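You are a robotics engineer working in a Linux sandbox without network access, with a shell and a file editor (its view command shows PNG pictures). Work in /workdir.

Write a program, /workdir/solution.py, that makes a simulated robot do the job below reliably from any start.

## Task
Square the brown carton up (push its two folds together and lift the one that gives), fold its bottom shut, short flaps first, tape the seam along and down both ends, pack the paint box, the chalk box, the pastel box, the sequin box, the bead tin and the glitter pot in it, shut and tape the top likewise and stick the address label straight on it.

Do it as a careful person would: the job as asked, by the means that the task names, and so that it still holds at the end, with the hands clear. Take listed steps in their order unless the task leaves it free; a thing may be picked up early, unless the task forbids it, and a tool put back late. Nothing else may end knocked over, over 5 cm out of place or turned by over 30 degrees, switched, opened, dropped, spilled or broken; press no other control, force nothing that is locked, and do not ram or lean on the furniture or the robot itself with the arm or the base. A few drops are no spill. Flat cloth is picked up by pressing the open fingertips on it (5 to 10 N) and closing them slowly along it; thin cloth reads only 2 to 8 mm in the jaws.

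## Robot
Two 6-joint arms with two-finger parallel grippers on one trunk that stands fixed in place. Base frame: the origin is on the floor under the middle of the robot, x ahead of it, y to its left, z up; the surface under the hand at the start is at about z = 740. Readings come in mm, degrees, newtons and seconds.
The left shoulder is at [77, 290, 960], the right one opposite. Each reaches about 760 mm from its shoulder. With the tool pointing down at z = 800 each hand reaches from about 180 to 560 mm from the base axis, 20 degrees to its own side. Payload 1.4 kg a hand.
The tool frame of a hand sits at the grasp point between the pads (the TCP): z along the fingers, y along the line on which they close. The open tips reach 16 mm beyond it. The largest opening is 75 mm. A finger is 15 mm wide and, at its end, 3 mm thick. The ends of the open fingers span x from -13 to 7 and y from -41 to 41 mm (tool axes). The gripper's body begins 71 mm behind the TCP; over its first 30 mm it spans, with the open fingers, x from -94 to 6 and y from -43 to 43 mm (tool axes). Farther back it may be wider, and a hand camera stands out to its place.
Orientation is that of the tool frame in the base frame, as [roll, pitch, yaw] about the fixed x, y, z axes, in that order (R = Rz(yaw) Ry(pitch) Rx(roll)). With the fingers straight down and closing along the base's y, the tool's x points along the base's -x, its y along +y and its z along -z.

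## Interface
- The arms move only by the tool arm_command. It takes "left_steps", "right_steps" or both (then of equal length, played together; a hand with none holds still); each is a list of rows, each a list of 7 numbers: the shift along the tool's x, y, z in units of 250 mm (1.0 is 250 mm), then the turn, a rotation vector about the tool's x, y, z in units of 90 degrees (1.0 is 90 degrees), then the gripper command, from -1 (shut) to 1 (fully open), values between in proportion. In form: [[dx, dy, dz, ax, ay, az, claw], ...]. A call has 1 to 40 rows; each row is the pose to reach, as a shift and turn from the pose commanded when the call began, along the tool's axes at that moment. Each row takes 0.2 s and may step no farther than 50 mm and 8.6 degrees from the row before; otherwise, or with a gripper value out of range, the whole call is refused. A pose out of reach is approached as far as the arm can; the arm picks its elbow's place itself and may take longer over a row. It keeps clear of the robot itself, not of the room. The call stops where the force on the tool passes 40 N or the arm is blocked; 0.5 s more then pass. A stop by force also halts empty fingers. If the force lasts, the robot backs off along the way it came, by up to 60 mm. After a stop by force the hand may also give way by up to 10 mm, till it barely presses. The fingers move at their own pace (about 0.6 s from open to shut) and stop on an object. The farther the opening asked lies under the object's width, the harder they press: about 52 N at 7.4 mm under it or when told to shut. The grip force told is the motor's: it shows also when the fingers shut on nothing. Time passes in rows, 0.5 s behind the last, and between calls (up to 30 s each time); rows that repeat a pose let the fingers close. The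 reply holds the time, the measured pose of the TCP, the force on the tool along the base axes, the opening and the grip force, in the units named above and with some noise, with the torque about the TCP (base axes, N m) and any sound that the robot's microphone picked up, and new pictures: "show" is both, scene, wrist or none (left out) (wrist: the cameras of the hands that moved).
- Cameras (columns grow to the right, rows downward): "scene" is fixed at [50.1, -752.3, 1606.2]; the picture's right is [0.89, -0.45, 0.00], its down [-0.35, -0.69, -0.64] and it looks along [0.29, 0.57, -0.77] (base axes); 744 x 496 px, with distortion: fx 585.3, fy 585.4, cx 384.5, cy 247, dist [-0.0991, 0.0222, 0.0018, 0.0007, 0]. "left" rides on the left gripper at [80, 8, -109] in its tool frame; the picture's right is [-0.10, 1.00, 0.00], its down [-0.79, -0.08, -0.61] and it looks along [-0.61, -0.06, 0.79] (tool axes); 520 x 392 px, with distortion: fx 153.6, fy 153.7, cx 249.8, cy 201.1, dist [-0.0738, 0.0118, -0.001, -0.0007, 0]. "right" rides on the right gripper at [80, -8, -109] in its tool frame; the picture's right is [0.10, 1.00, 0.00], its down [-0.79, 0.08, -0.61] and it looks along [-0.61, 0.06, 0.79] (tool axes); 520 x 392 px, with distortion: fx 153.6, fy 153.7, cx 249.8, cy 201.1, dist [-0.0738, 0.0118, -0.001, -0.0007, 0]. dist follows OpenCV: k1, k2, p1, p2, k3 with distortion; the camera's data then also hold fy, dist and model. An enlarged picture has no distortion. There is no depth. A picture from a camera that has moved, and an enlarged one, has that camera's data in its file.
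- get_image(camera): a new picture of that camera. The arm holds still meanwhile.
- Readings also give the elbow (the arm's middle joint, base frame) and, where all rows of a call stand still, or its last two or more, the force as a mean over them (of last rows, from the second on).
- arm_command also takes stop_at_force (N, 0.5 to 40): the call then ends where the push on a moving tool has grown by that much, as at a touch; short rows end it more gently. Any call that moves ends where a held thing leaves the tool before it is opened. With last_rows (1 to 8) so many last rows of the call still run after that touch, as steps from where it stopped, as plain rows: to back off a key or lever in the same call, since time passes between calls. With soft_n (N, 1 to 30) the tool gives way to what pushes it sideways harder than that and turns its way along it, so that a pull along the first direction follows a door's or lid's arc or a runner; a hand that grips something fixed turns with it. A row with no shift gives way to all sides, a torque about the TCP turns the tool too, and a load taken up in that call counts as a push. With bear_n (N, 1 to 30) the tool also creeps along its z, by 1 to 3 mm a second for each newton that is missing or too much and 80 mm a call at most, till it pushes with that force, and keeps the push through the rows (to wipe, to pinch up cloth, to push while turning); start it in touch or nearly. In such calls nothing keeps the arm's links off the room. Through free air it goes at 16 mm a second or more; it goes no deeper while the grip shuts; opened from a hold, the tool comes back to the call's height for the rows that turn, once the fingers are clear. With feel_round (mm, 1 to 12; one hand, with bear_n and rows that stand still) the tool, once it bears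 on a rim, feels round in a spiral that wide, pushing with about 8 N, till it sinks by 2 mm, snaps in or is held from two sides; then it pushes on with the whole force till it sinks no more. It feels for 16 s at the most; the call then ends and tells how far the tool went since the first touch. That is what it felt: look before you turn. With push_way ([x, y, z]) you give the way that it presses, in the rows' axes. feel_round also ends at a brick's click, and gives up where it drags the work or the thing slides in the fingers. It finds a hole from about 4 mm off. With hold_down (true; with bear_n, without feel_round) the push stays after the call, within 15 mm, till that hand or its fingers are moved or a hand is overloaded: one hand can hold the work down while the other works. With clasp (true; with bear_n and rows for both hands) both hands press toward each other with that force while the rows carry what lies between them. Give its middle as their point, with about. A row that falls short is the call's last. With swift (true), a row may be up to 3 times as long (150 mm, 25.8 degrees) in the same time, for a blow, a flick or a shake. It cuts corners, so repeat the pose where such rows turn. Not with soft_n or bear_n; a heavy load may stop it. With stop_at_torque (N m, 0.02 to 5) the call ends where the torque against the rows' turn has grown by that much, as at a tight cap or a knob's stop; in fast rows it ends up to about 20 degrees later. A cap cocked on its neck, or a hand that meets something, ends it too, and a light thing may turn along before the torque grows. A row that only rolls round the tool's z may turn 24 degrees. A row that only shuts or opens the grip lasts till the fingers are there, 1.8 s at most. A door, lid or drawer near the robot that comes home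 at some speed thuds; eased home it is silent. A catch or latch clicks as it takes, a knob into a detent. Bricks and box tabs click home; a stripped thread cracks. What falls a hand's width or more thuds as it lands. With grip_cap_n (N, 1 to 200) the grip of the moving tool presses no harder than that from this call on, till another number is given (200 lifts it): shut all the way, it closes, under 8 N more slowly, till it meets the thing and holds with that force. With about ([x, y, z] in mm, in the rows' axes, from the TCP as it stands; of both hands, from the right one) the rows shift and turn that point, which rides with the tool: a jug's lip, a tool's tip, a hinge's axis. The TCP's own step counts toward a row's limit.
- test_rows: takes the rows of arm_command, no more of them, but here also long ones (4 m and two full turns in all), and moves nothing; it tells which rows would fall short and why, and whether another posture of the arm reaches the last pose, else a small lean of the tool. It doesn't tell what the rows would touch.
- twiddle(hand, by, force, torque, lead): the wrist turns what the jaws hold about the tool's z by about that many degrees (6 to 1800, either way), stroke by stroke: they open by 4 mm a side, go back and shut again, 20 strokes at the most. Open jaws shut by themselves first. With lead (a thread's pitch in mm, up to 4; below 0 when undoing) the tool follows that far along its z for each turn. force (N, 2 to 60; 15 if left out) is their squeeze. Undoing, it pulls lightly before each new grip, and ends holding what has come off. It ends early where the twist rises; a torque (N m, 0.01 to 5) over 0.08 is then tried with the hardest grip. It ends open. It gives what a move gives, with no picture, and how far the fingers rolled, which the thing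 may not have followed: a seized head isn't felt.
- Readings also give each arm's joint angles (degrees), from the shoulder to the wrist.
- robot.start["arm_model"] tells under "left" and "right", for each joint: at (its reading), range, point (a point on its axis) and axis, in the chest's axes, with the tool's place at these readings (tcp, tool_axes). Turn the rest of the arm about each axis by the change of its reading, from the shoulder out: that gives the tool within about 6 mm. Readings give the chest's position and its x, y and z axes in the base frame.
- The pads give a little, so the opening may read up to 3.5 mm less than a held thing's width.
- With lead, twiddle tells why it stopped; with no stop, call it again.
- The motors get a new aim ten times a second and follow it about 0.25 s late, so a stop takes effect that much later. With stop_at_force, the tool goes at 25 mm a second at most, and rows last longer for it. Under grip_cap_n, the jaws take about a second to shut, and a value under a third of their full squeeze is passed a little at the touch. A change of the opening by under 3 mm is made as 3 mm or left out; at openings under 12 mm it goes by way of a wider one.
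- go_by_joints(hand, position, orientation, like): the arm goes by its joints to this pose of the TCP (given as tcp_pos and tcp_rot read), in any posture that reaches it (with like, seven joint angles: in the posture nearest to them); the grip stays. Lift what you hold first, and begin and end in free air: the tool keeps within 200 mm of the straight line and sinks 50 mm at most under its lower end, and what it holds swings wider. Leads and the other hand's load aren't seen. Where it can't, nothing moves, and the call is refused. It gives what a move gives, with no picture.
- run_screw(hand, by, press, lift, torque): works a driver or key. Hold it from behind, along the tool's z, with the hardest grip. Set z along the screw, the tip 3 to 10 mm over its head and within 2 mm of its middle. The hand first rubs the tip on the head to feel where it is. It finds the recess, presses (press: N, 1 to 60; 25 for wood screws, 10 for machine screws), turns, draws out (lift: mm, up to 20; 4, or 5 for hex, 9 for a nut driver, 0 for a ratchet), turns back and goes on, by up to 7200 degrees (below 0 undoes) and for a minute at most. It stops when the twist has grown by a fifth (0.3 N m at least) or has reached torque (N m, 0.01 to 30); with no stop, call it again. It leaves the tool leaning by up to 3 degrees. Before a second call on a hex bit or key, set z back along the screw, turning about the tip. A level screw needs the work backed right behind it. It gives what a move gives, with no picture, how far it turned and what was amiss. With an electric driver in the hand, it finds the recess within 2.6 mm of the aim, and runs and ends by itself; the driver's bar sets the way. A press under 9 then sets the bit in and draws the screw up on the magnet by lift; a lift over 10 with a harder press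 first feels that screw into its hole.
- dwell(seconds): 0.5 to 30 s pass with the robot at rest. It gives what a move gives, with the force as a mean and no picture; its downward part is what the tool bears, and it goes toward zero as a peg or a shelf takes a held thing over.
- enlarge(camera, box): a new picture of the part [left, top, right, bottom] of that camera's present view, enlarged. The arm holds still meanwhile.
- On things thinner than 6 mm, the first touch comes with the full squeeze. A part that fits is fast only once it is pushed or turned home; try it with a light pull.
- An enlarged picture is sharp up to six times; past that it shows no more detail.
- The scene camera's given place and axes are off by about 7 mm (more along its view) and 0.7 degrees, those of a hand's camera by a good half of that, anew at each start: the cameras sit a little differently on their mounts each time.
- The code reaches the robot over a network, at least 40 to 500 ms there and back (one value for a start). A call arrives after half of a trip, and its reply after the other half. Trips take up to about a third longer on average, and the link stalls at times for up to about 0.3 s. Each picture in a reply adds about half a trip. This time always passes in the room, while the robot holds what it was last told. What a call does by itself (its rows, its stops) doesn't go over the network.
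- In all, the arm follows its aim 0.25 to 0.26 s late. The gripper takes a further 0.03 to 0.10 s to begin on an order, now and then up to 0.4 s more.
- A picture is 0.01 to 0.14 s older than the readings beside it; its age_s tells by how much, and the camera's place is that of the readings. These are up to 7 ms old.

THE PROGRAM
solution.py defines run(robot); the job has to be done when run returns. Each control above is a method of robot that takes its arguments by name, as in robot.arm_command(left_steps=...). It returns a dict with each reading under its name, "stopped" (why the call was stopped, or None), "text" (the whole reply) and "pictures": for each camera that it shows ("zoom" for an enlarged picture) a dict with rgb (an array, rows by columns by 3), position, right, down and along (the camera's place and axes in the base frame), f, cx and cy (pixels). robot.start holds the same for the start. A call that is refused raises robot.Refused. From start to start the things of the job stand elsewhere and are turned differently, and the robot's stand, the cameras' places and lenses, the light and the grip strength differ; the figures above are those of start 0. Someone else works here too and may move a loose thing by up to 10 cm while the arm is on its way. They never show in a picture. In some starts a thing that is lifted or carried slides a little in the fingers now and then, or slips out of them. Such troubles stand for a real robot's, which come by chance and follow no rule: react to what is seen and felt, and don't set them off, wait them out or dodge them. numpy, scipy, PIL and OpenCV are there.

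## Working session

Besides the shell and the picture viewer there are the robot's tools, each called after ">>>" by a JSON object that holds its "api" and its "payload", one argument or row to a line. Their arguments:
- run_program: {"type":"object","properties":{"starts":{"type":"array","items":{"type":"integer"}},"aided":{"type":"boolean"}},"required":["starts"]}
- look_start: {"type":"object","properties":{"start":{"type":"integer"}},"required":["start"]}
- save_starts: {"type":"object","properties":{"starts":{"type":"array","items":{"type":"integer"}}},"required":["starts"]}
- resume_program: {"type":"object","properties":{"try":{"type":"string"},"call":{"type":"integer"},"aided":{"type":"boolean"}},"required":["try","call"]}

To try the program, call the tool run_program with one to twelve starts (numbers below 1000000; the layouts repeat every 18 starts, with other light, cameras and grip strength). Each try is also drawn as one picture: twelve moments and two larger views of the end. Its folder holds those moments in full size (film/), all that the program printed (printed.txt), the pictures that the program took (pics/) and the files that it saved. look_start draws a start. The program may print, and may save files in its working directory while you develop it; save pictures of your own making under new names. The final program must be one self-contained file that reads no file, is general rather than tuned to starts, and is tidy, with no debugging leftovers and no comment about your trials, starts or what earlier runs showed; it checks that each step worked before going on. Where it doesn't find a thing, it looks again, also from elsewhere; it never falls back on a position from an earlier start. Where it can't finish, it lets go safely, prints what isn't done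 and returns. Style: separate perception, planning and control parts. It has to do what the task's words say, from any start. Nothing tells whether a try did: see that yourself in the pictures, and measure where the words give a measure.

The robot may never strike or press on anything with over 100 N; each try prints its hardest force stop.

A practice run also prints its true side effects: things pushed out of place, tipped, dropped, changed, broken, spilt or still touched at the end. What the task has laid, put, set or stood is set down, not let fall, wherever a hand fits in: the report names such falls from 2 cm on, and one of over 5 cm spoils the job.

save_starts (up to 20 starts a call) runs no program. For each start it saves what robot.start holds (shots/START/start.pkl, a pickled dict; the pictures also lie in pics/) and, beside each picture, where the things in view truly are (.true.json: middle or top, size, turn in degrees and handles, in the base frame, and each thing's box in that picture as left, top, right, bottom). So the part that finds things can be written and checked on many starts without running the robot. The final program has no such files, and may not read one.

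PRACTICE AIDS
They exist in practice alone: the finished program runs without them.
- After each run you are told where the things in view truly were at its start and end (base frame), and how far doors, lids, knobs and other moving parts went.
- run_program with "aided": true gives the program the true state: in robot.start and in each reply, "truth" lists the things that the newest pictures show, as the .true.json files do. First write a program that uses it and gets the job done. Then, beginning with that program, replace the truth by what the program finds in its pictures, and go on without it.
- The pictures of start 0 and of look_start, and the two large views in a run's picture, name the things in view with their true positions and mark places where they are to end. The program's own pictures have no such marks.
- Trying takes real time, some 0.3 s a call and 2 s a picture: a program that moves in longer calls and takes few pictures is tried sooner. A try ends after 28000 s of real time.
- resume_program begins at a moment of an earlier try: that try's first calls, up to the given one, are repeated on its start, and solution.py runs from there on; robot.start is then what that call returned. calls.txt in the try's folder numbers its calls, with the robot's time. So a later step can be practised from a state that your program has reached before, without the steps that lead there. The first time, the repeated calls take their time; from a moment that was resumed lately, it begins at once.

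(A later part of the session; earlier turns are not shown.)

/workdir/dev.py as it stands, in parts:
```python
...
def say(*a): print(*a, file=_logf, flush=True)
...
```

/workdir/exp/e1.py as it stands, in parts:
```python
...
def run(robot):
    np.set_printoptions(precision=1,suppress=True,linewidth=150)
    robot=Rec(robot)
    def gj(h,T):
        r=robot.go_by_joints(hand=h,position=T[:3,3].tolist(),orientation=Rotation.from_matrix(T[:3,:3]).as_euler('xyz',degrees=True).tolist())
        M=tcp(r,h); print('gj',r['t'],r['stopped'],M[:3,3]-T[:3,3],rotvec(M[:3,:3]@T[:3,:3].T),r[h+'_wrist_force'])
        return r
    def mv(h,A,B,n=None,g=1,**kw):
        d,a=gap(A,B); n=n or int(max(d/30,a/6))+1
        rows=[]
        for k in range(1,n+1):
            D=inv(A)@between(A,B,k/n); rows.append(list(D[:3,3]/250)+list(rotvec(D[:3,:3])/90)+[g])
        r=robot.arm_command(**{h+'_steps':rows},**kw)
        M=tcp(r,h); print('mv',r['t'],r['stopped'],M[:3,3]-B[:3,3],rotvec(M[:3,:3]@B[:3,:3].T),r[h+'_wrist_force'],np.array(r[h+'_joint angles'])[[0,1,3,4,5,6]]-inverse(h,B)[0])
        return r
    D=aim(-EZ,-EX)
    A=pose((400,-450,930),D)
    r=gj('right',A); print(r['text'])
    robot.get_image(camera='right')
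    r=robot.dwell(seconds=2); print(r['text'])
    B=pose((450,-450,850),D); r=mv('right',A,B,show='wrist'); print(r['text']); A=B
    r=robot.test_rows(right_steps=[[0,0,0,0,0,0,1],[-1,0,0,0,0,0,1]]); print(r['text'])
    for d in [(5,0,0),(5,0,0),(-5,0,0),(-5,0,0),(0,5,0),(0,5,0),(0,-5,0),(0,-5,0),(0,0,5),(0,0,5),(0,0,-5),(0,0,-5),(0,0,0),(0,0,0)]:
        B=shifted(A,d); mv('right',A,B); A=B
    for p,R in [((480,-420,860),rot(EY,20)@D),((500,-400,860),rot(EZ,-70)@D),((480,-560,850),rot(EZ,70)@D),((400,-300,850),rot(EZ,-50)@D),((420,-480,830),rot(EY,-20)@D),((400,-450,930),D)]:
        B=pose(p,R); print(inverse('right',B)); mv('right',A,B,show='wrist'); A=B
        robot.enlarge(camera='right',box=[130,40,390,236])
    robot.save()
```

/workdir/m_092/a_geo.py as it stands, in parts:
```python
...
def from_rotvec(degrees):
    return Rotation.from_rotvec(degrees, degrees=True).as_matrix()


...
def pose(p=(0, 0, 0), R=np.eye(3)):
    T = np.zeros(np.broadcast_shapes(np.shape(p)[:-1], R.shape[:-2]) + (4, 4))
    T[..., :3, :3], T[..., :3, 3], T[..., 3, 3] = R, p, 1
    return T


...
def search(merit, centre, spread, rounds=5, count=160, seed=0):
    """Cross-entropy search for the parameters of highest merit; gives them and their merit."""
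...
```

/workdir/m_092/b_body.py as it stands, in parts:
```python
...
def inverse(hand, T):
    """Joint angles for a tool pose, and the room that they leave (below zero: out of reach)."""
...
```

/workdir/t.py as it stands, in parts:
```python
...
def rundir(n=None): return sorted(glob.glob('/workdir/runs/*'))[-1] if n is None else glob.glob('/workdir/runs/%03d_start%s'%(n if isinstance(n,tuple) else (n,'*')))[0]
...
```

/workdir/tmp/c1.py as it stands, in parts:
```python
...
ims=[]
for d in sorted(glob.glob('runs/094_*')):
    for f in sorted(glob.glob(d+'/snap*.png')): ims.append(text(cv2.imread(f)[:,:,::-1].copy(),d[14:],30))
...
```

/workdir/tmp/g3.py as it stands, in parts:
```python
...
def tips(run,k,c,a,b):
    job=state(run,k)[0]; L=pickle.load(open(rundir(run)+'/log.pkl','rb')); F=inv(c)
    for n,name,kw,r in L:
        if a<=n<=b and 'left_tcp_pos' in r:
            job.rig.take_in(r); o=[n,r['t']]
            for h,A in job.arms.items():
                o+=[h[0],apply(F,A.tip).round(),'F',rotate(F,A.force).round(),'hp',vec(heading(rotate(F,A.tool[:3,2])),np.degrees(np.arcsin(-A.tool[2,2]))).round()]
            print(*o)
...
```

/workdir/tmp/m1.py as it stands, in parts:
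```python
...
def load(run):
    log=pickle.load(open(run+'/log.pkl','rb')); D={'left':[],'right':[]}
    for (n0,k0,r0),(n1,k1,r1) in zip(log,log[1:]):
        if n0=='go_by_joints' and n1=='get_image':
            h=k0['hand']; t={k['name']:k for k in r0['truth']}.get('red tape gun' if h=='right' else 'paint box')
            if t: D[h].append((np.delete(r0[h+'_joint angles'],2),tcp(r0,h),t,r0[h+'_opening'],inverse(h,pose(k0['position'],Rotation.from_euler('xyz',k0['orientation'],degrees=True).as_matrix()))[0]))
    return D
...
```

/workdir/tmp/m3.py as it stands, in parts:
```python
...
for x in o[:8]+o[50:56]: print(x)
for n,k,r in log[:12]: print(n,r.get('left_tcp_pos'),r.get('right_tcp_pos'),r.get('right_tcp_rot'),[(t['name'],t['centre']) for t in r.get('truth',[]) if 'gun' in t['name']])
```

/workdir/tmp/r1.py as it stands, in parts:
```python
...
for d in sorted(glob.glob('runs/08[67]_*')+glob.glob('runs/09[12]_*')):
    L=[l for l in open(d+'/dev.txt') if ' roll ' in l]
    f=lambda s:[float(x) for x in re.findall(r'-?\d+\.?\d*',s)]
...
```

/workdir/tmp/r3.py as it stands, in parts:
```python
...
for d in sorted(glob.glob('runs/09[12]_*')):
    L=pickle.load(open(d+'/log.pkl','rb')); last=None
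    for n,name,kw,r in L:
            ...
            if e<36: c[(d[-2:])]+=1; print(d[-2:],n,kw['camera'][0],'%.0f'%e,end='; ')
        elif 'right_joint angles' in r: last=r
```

View /workdir/tmp/a.png

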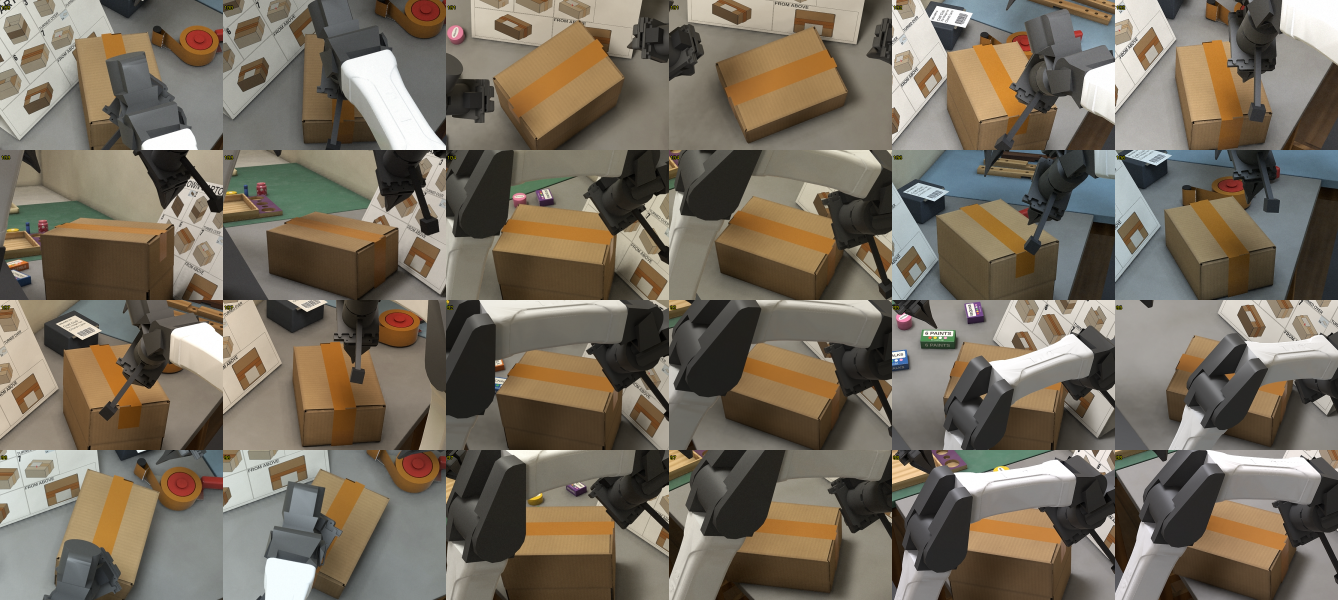

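```bash
cd /workdir; cat > tmp/r2.py <<'E'
from t import *
import re
for s in (106,98):
    txt=open(rundir((94,s))+'/dev.txt').read(); N=int(re.search(r'TROUBLE (\d+).*blocked',txt).group(1))
    L=pickle.load(open(rundir((94,s))+'/log.pkl','rb')); print(s,re.search(r'TROUBLE (\d+).*blocked.*\[(.*)',txt).group(2)[:200])
    for n,name,kw,r in L:
        if N-4<=n<=N+1 and name!='enlarge':
            print(n,name[:6],[(k[0],len(v)) for k,v in kw.items() if 'steps' in k],np.round(r['right_tcp_pos']),np.round(r['right_joint angles']),np.round(r['right_wrist_force']),r['t'],np.round(r['left_tcp_pos']))
            if n==N and s==106:
                R=np.array(kw['right_steps']); T=prev@pose(R[:,:3]*250,Rotation.from_rotvec(R[:,3:6]*90,degrees=True).as_matrix()); print(inverse('right',T)[0].round()[::3])
            prev=pose(r['right_tcp_pos'],Rotation.from_euler('xyz',r['right_tcp_rot'],degrees=True).as_matrix())
        elif name!='enlarge' and 'right_tcp_pos' in r: prev=pose(r['right_tcp_pos'],Rotation.from_euler('xyz',r['right_tcp_rot'],degrees=True).as_matrix())
for d in sorted(glob.glob('runs/094_*')):
    txt=open(d+'/dev.txt').read(); t=txt[txt.index('== 18'):]
    L=[re.sub(r' F \[.*o ',' o',l) for l in t.splitlines() if 'fit' not in l]
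    k=[i for i,l in enumerate(L) if l.rstrip().endswith(('o30.0','o29.9','o30.1','o30.2','o29.8'))][0]
    lab=[re.search(r'array\((.*?)\), array.*\((0\.\d\d)',l).groups() for l in L if l.startswith('   label (')]
    print(d[14:],[L[k+i].split('err')[1][:15] for i in (1,2,3)],lab,re.search(r'== end.*',txt).group(0)[7:])
E
./py - < tmp/r2.py | tr -s ' '
```

```text
106 'attempt:2194', 'stick_label:2711', 'g:2829', 'see_carton:2082', 'see:2054', 'view_from_above:1982', 'view:1975', 'go:1930', 'hmove:2880', 'move:1915']
726 dwell [] [ 631. -420. 906.] [ -6. 67. 0. 21. 73. 96. -88.] [ 3. -1. 1.] 1576.1 [ 330. 94. 1004.]
728 arm_co [('l', 9)] [ 631. -420. 905.] [ -6. 67. 0. 21. 73. 96. -88.] [ 4. -1. 1.] 1579.5 [ 306. 78. 1080.]
730 arm_co [('r', 18)] [ 316. -138. 1084.] [30. -3. 0. 84. 73. 84. -7.] [-3. -1. -5.] 1584.6 [ 306. 78. 1080.]
[[ -5. 64. 21. 72. 96. -85.]
 [ 1. 51. 36. 69. 94. -73.]
 [ 7. 39. 48. 69. 92. -59.]
 [ 14. 27. 59. 71. 90. -44.]
 [ 21. 16. 68. 73. 87. -28.]
 [ 28. 4. 78. 76. 85. -12.]]
731 arm_co [('l', 8)] [ 315. -138. 1082.] [30. -2. 0. 84. 74. 84. -7.] [-3. -2. -5.] 1586.8 [ 308. 81. 1151.]
98 'attempt:2194', 'square_up:2213', 'make_room:2231', 'drag:2393', 'follow:1989', 'hmove:2880', 'move:1915']
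87 arm_co [('r', 18)] [578. -98. 768.] [ 19. 56. 0. 74. 18. 77. -23.] [-2. -0. 10.] 200.9 [537. 107. 765.]
88 arm_co [('l', 5), ('r', 5)] [ 576. -100. 767.] [ 19. 55. 0. 78. 14. 77. -24.] [5. 3. 7.] 202.7 [535. 104. 766.]
89 arm_co [('l', 2), ('r', 2)] [ 575. -100. 767.] [ 19. 55. 0. 78. 14. 77. -24.] [5. 2. 7.] 203.8 [535. 104. 765.]
90 arm_co [('l', 2), ('r', 2)] [ 575. -101. 766.] [ 19. 55. 0. 78. 14. 77. -24.] [-0. 1. 8.] 205.0 [535. 104. 766.]
91 arm_co [('l', 2), ('r', 2)] [585. -96. 774.] [ 19. 54. 0. 78. 12. 77. -24.] [-1. -0. -1.] 206.6 [540. 104. 770.]
92 arm_co [('l', 8)] [580. -98. 771.] [ 19. 54. 0. 78. 13. 77. -24.] [ 0. -1. 0.] 209.0 [536. 106. 831.]
100 [' [-1. 0. 3.] ', ' [-3. 0. -6.] ', ' [-4. -1. 2.] '] [('[14.3, -2. , -2.1]', '0.97'), ('[-2.4, 4.8, -0. ]', '0.91')] call 786 t 1760 real 3080 views 148
101 [' [-1. 0. 1.] ', ' [-4. 1. -6.] ', ' [-3. 1. 2.] '] [('[ 9.5, 0.8, -0.6]', '0.96'), ('[-1.2, 4.9, 0.5]', '0.90')] call 742 t 1901 real 3169 views 148
102 [' [-1. -1. 4.] ', ' [-3. 0. -7.] ', ' [-1. 0. -3.] '] [('[ 4.7, -1.2, -0.1]', '0.98'), ('[ 0. , 2.1, -0.9]', '0.92')] call 800 t 1795 real 3054 views 158
103 [' [-1. -1. 1.] ', ' [-2. -1. -5.] ', ' [-2. -1. -2.] '] [('[ 6.8, -3.3, -1. ]', '0.97'), ('[-1.9, 2.7, -0.6]', '0.92')] call 877 t 1990 real 3383 views 177
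104 [' [-2. 1. 2.] ', ' [-2. 1. -5.] ', ' [ 1. 0. -1.] '] [('[ 7.8, -3.5, 0.4]', '0.96'), ('[-1.3, 2.5, -0.3]', '0.93')] call 766 t 1733 real 3054 views 148
106 [' [1. 0. 4.] 0d ', ' [ -1. 0. -11', ' [-0. -0. -8.] '] [('[-3.4, 2.9, 0.5]', '0.97'), ('[-1.2, 3.5, 0.1]', '0.92')] call 804 t 1754 real 3082 views 155
107 [' [1. 0. 2.] 1d ', ' [-2. -0. -6.] ', ' [-0. -0. -3.] '] [('[4.4, 6.4, 0.3]', '0.96'), ('[-2.3, 2.6, -0.3]', '0.92')] call 828 t 1914 real 3219 views 162
92 [' [ 0. -1. 3.] ', ' [-3. -0. -6.] ', ' [-2. -0. -0.] '] [('[ 9.6, 2.6, -0.7]', '0.96'), ('[-2. , 2.8, 0.1]', '0.91')] call 755 t 1692 real 2986 views 150
95 [' [-2. 1. 1.] ', ' [-2. 1. -5.] ', ' [-3. 2. -4.] '] [('[ 5.5, -3.1, -0.4]', '0.94'), ('[-2.1, 3.6, -0.6]', '0.92')] call 769 t 1688 real 2966 views 151
96 [' [-0. 0. 3.] ', ' [-1. -0. -5.] ', ' [ 0. -0. -3.] '] [('[ 3.5, 2.6, -0. ]', '0.97'), ('[-1.2, 4.5, 0.5]', '0.90')] call 783 t 1814 real 3130 views 152
97 [' [-1. -2. 5.] ', ' [-2. -0. -6.] ', ' [-0. -0. -2.] '] [('[ 8.1, -1.5, -2.9]', '0.98'), ('[-1.3, 0.5, 0.3]', '0.95')] call 786 t 2082 real 3375 views 155
98 [' [0. 1. 4.] 1d ', ' [-2. 1. -7.] ', ' [ 1. 1. -0.] '] [('[ 8.6, 2.9, -0.6]', '0.97'), ('[-1.8, 1.4, 0.3]', '0.93')] call 787 t 1874 real 3133 views 152
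```

```bash
cd /workdir && cat final && wc -l m/*.py && grep -n "def viewpoint" -A75 m/e_plan.py
```

```text
#!/bin/bash
# the program without development parts
cd /workdir; cat m/*.py | grep -v "^ *say(\|^ *e = rotate(inv(self.carton.frame), apply(self.arms" | cat -s > tmp/final.py
python3 - <<'P'
import re
s=open('/workdir/tmp/final.py').read()
s=re.sub(r'\n+(?=(?:# [=-]{5}.*\n)?(?:#.*\n)*(?:def|class) )', '\n\n\n', s) if 0 else s
src=''.join(l for f in sorted(__import__('glob').glob('/workdir/m/*.py')) for l in open(f) if not re.match(r' *(say\(|e = rotate\(inv\(self.carton.frame\), apply\(self.arms)',l))
open('/workdir/solution.py','w').write(src.rstrip('\n')+'\n')
P
python3 -m py_compile solution.py; grep -c "" solution.py; grep -n "say(\|traceback" solution.py; date +%T
   176 m/a_geo.py
   163 m/b_body.py
   154 m/c_things.py
   556 m/d_see.py
   199 m/e_plan.py
   456 m/e_plan2.py
   185 m/f_control.py
   276 m/g_job.py
   594 m/h_job.py
  2759 total
113:    def viewpoint(self, hand, points, sight, spread=(20, 10, 40, 50), gauge=None):
114-        """A tool pose from which the camera sees these points; `sight` is heading, downward pitch, distance and roll."""
115-        gauge = gauge or self.gauge(hand)
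116-        middle = (points.min(0) + points.max(0)) / 2
117-
118-        def build(p):
119-            axes = tool_axes(p[:, [0, 1, 3]])
120-            return pose(middle - p[:, 2:3] * axes[..., 2], axes @ rot(EY, p[:, 4]))[:, None] @ pose(-eye_of(hand))
121-
122-        def hidden(poses):
123-            T = poses[:, 0]
124-            rays = apply_each(inv(T), points) - eye_of(hand)
125-            outside = (np.abs(heading(rays[..., [2, 0]]) + 38) > 49) | (np.abs(heading(rays[..., [2, 1]])) > 50)
126-            blocked = covered(rays, gauge.carried[:-CAMERA_BALLS, :3] - eye_of(hand), gauge.carried[:-CAMERA_BALLS, 3])
127-            sight_lines = points + np.linspace(0.1, 0.7, 7)[:, None, None, None] * (apply(T, eye_of(hand))[:, None] - points)
128-            blocked |= (TRUNK_BOXES[0].distance(sight_lines.reshape(-1, 3)).reshape(sight_lines.shape[:3]) < 5).any(0)
129-            if gauge.other is not None:
130-                blocked |= covered(rays, apply_each(inv(T), gauge.other[0]) - eye_of(hand), gauge.other[1])
131-            return 30 * (outside | blocked).mean(-1)
132-
133-        def stretched(poses):
134-            return 0.7 * np.maximum(36 - inverse(hand, poses[:, 0])[0][:, 2], 0)
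135-
136-        best, margin = self.choose(gauge, build, (*sight, 8), (*spread, 10), lambda poses: hidden(poses) + stretched(poses))
137-        if margin < -2:
138-            raise Trouble('no place to look from')
139-        return build(best[None])[0, 0]
140-
141-    def route(self, hand, goal, gauge=None):
142-        """Tool poses that lead from where the hand is to `goal`, straight in the joints or by way of two postures; or None."""
143-        gauge = gauge or self.gauge(hand)
144-        ends = np.stack([self.arms[hand].goal, goal])
145-        q_ends, rooms = inverse(hand, ends)
146-        free_ends, random = gauge(q_ends), np.random.default_rng(1)
147-        share = np.linspace(0, 1, 11)[1:, None]
148-        for attempt in range(10):
149-            if attempt == 0:
150-                vias = between_postures(q_ends, vec(1, 2)[None] / 3)
151-            else:
152-                back = backed(ends, random.uniform(0, 30 * attempt, (50, 2)))
153-                moved = shifted(back, random.normal(0, 12 * attempt, (50, 2, 3)) + EZ * random.uniform(0, 60 + 30 * attempt, (50, 2, 1)))
154-                vias = inverse(hand, moved)[0]
155-                vias += (vias[:, ::-1] - vias) * random.uniform(0, 0.6, (50, 2, 6)) * (random.random((50, 2, 1)) < 0.5)
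156-                vias = np.clip(vias, JOINT_RANGE[:, 0] + 8, JOINT_RANGE[:, 1] - 8)
157-            stops = np.concatenate([np.broadcast_to(q_ends[0], vias[:, :1].shape), vias, np.broadcast_to(q_ends[1], vias[:, :1].shape)], 1)
158-            q = (stops[:, :-1, None] + share * np.diff(stops, axis=1)[:, :, None]).reshape(len(stops), -1, 6)
159-            distances, angles = gap(forward(hand, q)[..., None, :, :], ends)
160-            wanted = 32 - 2 * attempt
161-            needed = np.minimum(wanted, (free_ends - 1.5 + wanted / 130 * (distances + angles)).min(-1))
162-            good = np.all((gauge(q) >= needed) & (joint_room(q) >= min(self.ROOM, *rooms) - 1), -1)
163-            if good.any():
164-                lengths = np.abs(np.diff(stops, axis=1) * (2, 2, 2, 1, 1, 0.5)).max(-1).sum(-1)
165-                return forward(hand, paced(hand, stops[np.argmin(np.where(good, lengths, np.inf))]))
166-        return None
167-
168-    def way_out(self, hand):
169-        """The freest of some short straight ways from where the hand is."""
170-        tool = self.arms[hand].tool
171-        level = vec(cos(np.arange(0, 360, 60)), sin(np.arange(0, 360, 60)), 0)
172-        directions = unit(np.vstack([EZ, -tool[:3, 2], EZ - tool[:3, 2], level + EZ, level + 0.2 * EZ]))
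173-        ways = shifted(tool, directions[:, None] * vec(15, 35, 70)[:, None])
174-        q, room = inverse(hand, ways)
175-        free = np.minimum(self.gauge(hand)(q), 25) + 3 * np.minimum(room, 0)
176-        return ways[np.argmax(free.sum(-1) + 10 * directions[:, 2])]
177-
178-
179-def covered(rays, centres, radii):
180-    """Which of the rays from the origin meet a ball before their end."""
181-    along = unit(rays) @ np.swapaxes(centres, -1, -2)
182-    inside = (centres * centres).sum(-1)[..., None, :] - along ** 2 < radii ** 2
183-    return np.any(inside & (along > 0) & (along < norm(rays)[..., None]), -1)
184-
185-
186-def between_postures(q, share):
187-    return q[0] + share[..., None] * (q[1] - q[0])
188-
```

```bash
cd /workdir && awk 'length>130{print FILENAME": "FNR": "length}' m/*.py | wc -l; awk 'length>140{print FILENAME": "FNR": "length}' m/*.py; grep -c "say(" m/*.py; ls; ls runs 2>/dev/null | tail -5
```

```text
65
m/c_things.py: 64: 152
m/c_things.py: 79: 141
m/d_see.py: 214: 147
m/d_see.py: 324: 141
m/d_see.py: 420: 145
m/e_plan2.py: 84: 142
m/e_plan2.py: 100: 147
m/e_plan2.py: 155: 148
m/e_plan2.py: 222: 147
m/e_plan2.py: 340: 141
m/e_plan2.py: 391: 145
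m/g_job.py: 187: 157
m/g_job.py: 225: 156
m/h_job.py: 33: 185
m/h_job.py: 404: 145
m/h_job.py: 405: 226
m/h_job.py: 457: 155
m/a_geo.py:0
m/b_body.py:0
m/c_things.py:0
m/d_see.py:0
m/e_plan.py:0
m/e_plan2.py:0
m/f_control.py:0
m/g_job.py:3
m/h_job.py:8
L
S
T
__pycache__
b
build.sh
dev.py
dry.py
dry2.py
ed.py
embed.py
exp
final
id
ideal.py
m
m_091
m_092
mk
mont.py
opt.py
pics
py
runs
shots
show
solution.py
src
start0
states2.py
t.py
tmp
tools.py
094_start92
094_start95
094_start96
094_start97
094_start98
```

```bash
cd /workdir && cp -r m m_094 && cat m/g_job.py
```

```text
# ======================================================================================================= the job
def block(low, high):
    return Box.spanning(pose(), low, high)


def spread_out(points, factor):
    return points.mean(0) + (points - points.mean(0)) * factor


def outline(boxes):
    return np.concatenate(corners_of(boxes))


class Hands:
    """Free-air moves and looks: planning and control put together."""

    def __init__(self, robot):
        self.rig = Rig(robot)
        self.arms = self.rig.arms
        self.planner = Planner(self.arms)
        self.obstacles = self.planner.obstacles

    def move(self, paths, **options):
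        stopped = self.rig.move(paths, **options)
        if stopped:
            raise Trouble(f'a move was stopped: {stopped}')

    def go(self, hand, poses, opening=None, **gauge_options):
        """Takes the hand through free air to a pose, or to the first of several. An idle arm that is in their way is parked."""
        arm, second, poses = self.arms[hand], self.arms[OTHER[hand]], np.reshape(poses, (-1, 4, 4))
        if arm.adrift:
            self.rig.anchor(hand)
        goal, widest = poses[0], max(arm.opening, opening or 0)
        gauge = self.planner.gauge(hand, widest, **gauge_options)
        way = None if second.idle and gauge.from_other(inverse(hand, poses)[0]).min() < 0 else self.planner.route(hand, goal, gauge)
        if way is None and second.idle:
            self.park(second.hand)
            way = self.planner.route(hand, goal, self.planner.gauge(hand, widest, **gauge_options))
        if way is None:
            raise Trouble(f'no free way for the {hand} arm')
        self.move({hand: way}, hold=1, opening=opening)
        self.rig.anchor(hand)

    def park(self, hand):
        way = self.planner.route(hand, tip_at(vec(290, 390 * SIDE[hand], 1060), tool_axes((15 * SIDE[hand], 70, 0))))
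        if way is not None:
            self.move({hand: way})

    def check_grip(self, hand, width):
        if abs(self.arms[hand].opening - width + 1) > 4.5:
            raise Trouble(f'the {hand} hand does not hold what it should')

    def lift(self, hand, load, way):
        """Lifts what the fingers have gripped."""
        arm = self.arms[hand]
        arm.load, arm.way_back = load, shifted(arm.goal, (way, 0 * way))
        self.move({hand: shifted(arm.goal, (way / 5, way))}, step=9, hold=1)

    def set_down(self, hand, tool, opening):
        """Lowers what the hand holds till the tool is at this pose, and opens the fingers."""
        self.move({hand: raised(tool, 12)}, step=10)
        self.arms[hand].load = NO_LOAD
        self.move({hand: raised(tool, -2)}, step=4, hold=2)
        self.rig.grip(hand, opening)

    def let_go(self):
        """Takes both hands off whatever they touch; what they still carry goes back to where it was taken."""
        for hand, arm in self.arms.items():
            if arm.opening < arm.load.width - 8:
                arm.load = NO_LOAD
            if arm.load.weight or arm.opening < arm.asked_opening + 1.5:
                self.rig.move({hand: self.planner.way_out(hand)}, step=12, hold=1)
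            else:
                self.rig.move({hand: arm.tool}, hold=1)
                self.rig.grip(hand, max(arm.opening + 14, 30))
                self.rig.move({hand: backed(arm.tool, 45)}, step=12)
                self.rig.move({hand: self.planner.way_out(hand)}, step=12, hold=1)
        for hand, arm in self.arms.items():
            if arm.load.weight:
                self.go(hand, arm.way_back)
                self.set_down(hand, arm.way_back[1], arm.opening + 20)
                self.move({hand: arm.way_back[0]}, step=12)
            self.rig.shut(hand)

    def view(self, hand, points, sight, **search_options):
        self.go(hand, self.planner.viewpoint(hand, points, sight, **search_options))
        return self.rig.look(hand, points)

    def view_from_above(self, hand, points, distance, attempt=0):
        """Each further attempt looks from another side."""
        facing = heading(points.mean(0) - vec(100, 330 * SIDE[hand], 0))
        turn, pitch, farther = ((0, 58, 1), (-30, 72, 1.15), (30, 48, 1.15), (0, 82, 1.3))[attempt % 4]
        return self.view(hand, points, (facing + turn * SIDE[hand], pitch, distance * farther, 0))

    def follow(self, targets, tolerance, **options):
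        """Moves the hands through their targets (see Tracker.path), letting them catch up at each; tells how many they reached."""
        trackers, rows = [Tracker(self.arms[hand], gain=0.7) for hand in targets], list(zip(*targets.values()))
        for reached, row in enumerate(rows):
            for _ in range(5):
                self.move({t.arm.hand: t.path(*target) for t, target in zip(trackers, row)}, **options)
                error = max([tracker.learn() for tracker in trackers])
                if error < 5:
                    break
            if error > tolerance:
                return reached
        return len(rows)


class Bench(Hands):
    """Keeps track of where the things are. Each see_ method looks, again and from elsewhere if need be."""
    ATTEMPTS = 4

    def __init__(self, robot):
        super().__init__(robot)
        self.sheet = self.tube = self.carton = self.gun = self.label = None
        self.goods = {}

    def look_for_sheet(self, hand, guess):
        """A view of the whole sheet from this hand, and the sheet's frame in it. `guess` is a frame, or None."""
        region = np.vstack([grid((520, 700), (-420, -100, 300), (TABLE,)), grid((660, 840), (-420, -100, 300), (1000,))])
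        for pitch in (30, 36, 24, 45, 30):
            points = region if guess is None else spread_out(sheet_corners(guess), 1.3)
            sight = (0.6 * heading(points.mean(0) - shoulder(hand)), pitch, 560 if guess is None else 480, 0)
            view = self.view(hand, points, sight, spread=(12, 6, 40, 15))
            plane, share = find_sheet(view)
            if share > 0.88 and guess is not None:
                return view, plane
            guess = plane if share > 0.65 else None
        raise Trouble('the instruction sheet was not found')

    def calibrate(self):
        """Measures the arms' errors by looking at the instruction sheet from many postures."""
        self.obstacles['unknown'] = [block((140, -900, TABLE), (1200, 900, 850))]
        self.obstacles['sheet'] = [block((490, -900, TABLE), (1200, 900, 1030))]
        sightings, target, plane = [], None, None
        for hand in ('right', 'left'):
            self.park(OTHER[hand])
            self.rig.shut(hand)
            view, plane = self.look_for_sheet(hand, plane)
            self.obstacles['sheet'] = sheet_boxes(shifted(plane, -50 * EX))
            target = target or SheetPrint(view, plane)
            facing, own = heading(place_of(plane) - shoulder(hand)), [target.sighting(view, plane)]
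            for turn, pitch, distance, roll in ((-25, 25, 330, 75), (20, 55, 330, 80), (0, 60, 300, 0), (-20, 55, 330, -80),
                                                (25, 20, 330, -70), (0, 12, 330, 20)):
                view = self.view(hand, sheet_corners(plane), (facing + turn, pitch, distance, roll), spread=(12, 8, 40, 20))
                own.append(target.sighting(view, plane))
            own = [sighting for sighting in own if sighting]
            if len(own) < 4:
                raise Trouble(f'the {hand} camera saw too little of the instruction sheet')
            self.rig.lenses[hand].white = paper_white(own)
            sightings += own
        calibration, self.sheet, error = calibrate(sightings, plane)
        if error > 1.0:
            raise Trouble('the pictures of the instruction sheet do not agree')
        self.rig.recalibrate(calibration)
        self.obstacles['sheet'] = sheet_boxes(self.sheet)

    def hiders(self, *names):
        return corners_of([box for name in names for box in self.obstacles.get(name, [])])

    def see(self, what, hands, points, distance, find, least=0.55):
        """`find` gets views of these points; gives what it finds once the pictures agree with that."""
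        for attempt in range(self.ATTEMPTS):
            area = spread_out(points, 1 + 0.4 * attempt)
            found = find([self.view_from_above(hand, area, distance, attempt) for hand in hands])
            if found.agreement >= least and found.shown >= 0.6:
                return found.value
        raise Trouble(f'{what} was not found')

    def see_tube(self):
        points = grid((150, 600), (-400, 260), (TABLE,)) if self.tube is None else spread_out(outline(self.tube.boxes()), 1.25)
        find = partial(find_tube, edges=self.planner.edges, guess=self.tube, hiders=self.hiders('gun'))
        self.set_tube(self.see('the carton', HANDS, points, 430, find))

    def set_tube(self, tube):
        self.tube, self.obstacles['carton'] = tube, tube.boxes()

    def around_carton(self):
        return spread_out(outline(self.carton._replace(flaps=np.minimum(self.carton.flaps, 40)).boxes()), 1.3)

    def view_along_seam(self, hand, pitch):
        return self.view(hand, self.around_carton(), (yaw_of(self.carton.frame) - 90 * SIDE[hand], pitch, 360, 0))

    def view_of_far_end(self, pitch, turn):
        """The wall at the seam's right end faces away from the robot, so it is seen from the side."""
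        wall = turned(self.carton.side(2), EX, -90)
        return self.view('right', apply_each(wall, grid((-85, 85), (-30, 50), (0,))), (heading(-wall[:3, 2]) - turn, pitch, 250, 0), spread=(12, 10, 40, 50))

    def see_carton(self, hands=HANDS, low=None):
        """The hand named by `low` adds a low view along the seam. Only that tells the long flaps' angles well."""
        points, views = self.around_carton(), [self.view_along_seam(low, 22)] if low else []
        find = partial(find_carton, edges=self.planner.edges, guess=self.carton, hiders=self.hiders('gun'))
        found = self.see('the carton', hands, points, 420, lambda more: find(views + more))
        flaps = found.flaps if low else np.where((0, 1, 0, 1), self.carton.flaps, found.flaps)
        self.set_carton(found._replace(flaps=flaps))
        if np.abs(found.flaps - flaps).max() > 24:
            self.see_carton(hands, 'left')

    def set_carton(self, carton):
        self.carton, self.obstacles['carton'] = carton, carton.boxes()

    def see_gun(self):
        if self.gun is None:
            self.set_gun(self.see('the tape gun', ['right'], grid((200, 650), (-600, -230), (TABLE,)), 430, find_gun, 0.3))
        points = spread_out(outline(gun_boxes(self.gun)), 1.3)
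        self.set_gun(self.see('the tape gun', ['right'], points, 320, lambda views: find_gun(views, self.gun, self.hiders('carton'))))

    def set_gun(self, gun):
        self.gun, self.obstacles['gun'] = gun, gun_boxes(gun)

    def see_label(self):
        hiders = [sheet_corners(self.sheet)]
        if self.label is None:
            points = grid((530, 820), (-600, -220), (TABLE + 40,))
            self.label = self.see('the label', ['right'], points, 400, lambda views: find_label(views, None, hiders), 0.35)
        points = spread_out(feeder_box(self.label).corners(), 1.8)
        self.label = self.see('the label', ['right'], points, 270, lambda views: find_label(views, self.label, hiders), 0.5)
        self.obstacles['feeder'] = [feeder_box(self.label)]

    def see_label_over_carton(self, guess, droop):
        views = []
        for attempt in range(self.ATTEMPTS):
            views.append(self.view_from_above('left', spread_out(label_corners(guess), 1.7), 260, attempt))
            found = find_label_over_carton(views, self.carton, guess, droop) if attempt else None
            say('   label', found and (flat_place(inv(guess) @ found.value), flat_place(found.value), found[1:]), self.rig.robot.fresh.get('address label'))
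            if found and found.agreement > 0.5:
                return found.value
        raise Trouble('the label is not over the carton')

    def search_goods(self, goods):
        """Finds these goods roughly, anywhere on the table's left."""
        views, area = [], grid((190, 470, 750), (80, 300, 540), (TABLE,))
        for attempt in range(self.ATTEMPTS):
            views.append(self.view_from_above('left', spread_out(area, 1 + 0.5 * (attempt > 1)), 440, attempt))
            found = {good: find_good(views, good, hiders=self.hiders('carton') + [sheet_corners(self.sheet)]) for good in goods if attempt}
            for good in [good for good in found if found[good].agreement >= 0.28 - 0.03 * attempt and found[good].shown > 0.6]:
                self.set_good(good, found[good].value)
                goods = [other for other in goods if other != good]
            if not goods:
                return
        raise Trouble(f'the {goods[0].name} was not found')

    def see_good(self, good):
        for attempt in range(self.ATTEMPTS):
            guess = self.goods[good]
            view = self.view_from_above('left', drum(guess, 110, 0, 30), 260, attempt)
            found = find_good([view], good, guess, 110, self.hiders('carton'))
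            if found.agreement >= 0.33 and found.shown > 0.85:
                return self.set_good(good, found.value)
            self.search_goods([good])
        raise Trouble(f'the {good.name} was not seen well')

    def is_in_carton(self, good):
        place = packed_pose(self.carton, good)
        for pitch, reach in ((88, 12), (80, 110), (88, 110)):
            view = self.view('left', drum(place, 130, 0, 30), (-40, pitch, 320, 0), spread=(40, 5, 30, 50))
            found = find_good([view], good, place, reach)
            say('   packed', flat_place(inv(place) @ found.value), found[1:], _d(found.value, self.rig.robot.fresh.get(good.name)))
            if found.agreement >= 0.14 and np.all(np.abs(place_of(inv(self.carton.frame) @ found.value)[:2]) < (WIDTH / 2, LENGTH / 2)):
                return True
        return False

    def set_good(self, good, frame):
        self.goods[good], self.obstacles[good.name] = frame, [good.box(frame)]

    def survey(self):
        halves = {hand: grid((130, 520), (0, 580 * SIDE[hand]), (TABLE,)) for hand in HANDS}
        self.planner.edges = find_edges([self.view_from_above(hand, half, 430) for hand, half in halves.items()])
        say('   edges', self.planner.edges)
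        self.see_tube()
        self.see_gun()
        self.see_label()
        self.search_goods(GOODS)
        self.obstacles['unknown'] = [block((0, 560, TABLE), (1200, 1200, 800)), block((0, -1200, TABLE), (1200, -640, 800))]
```

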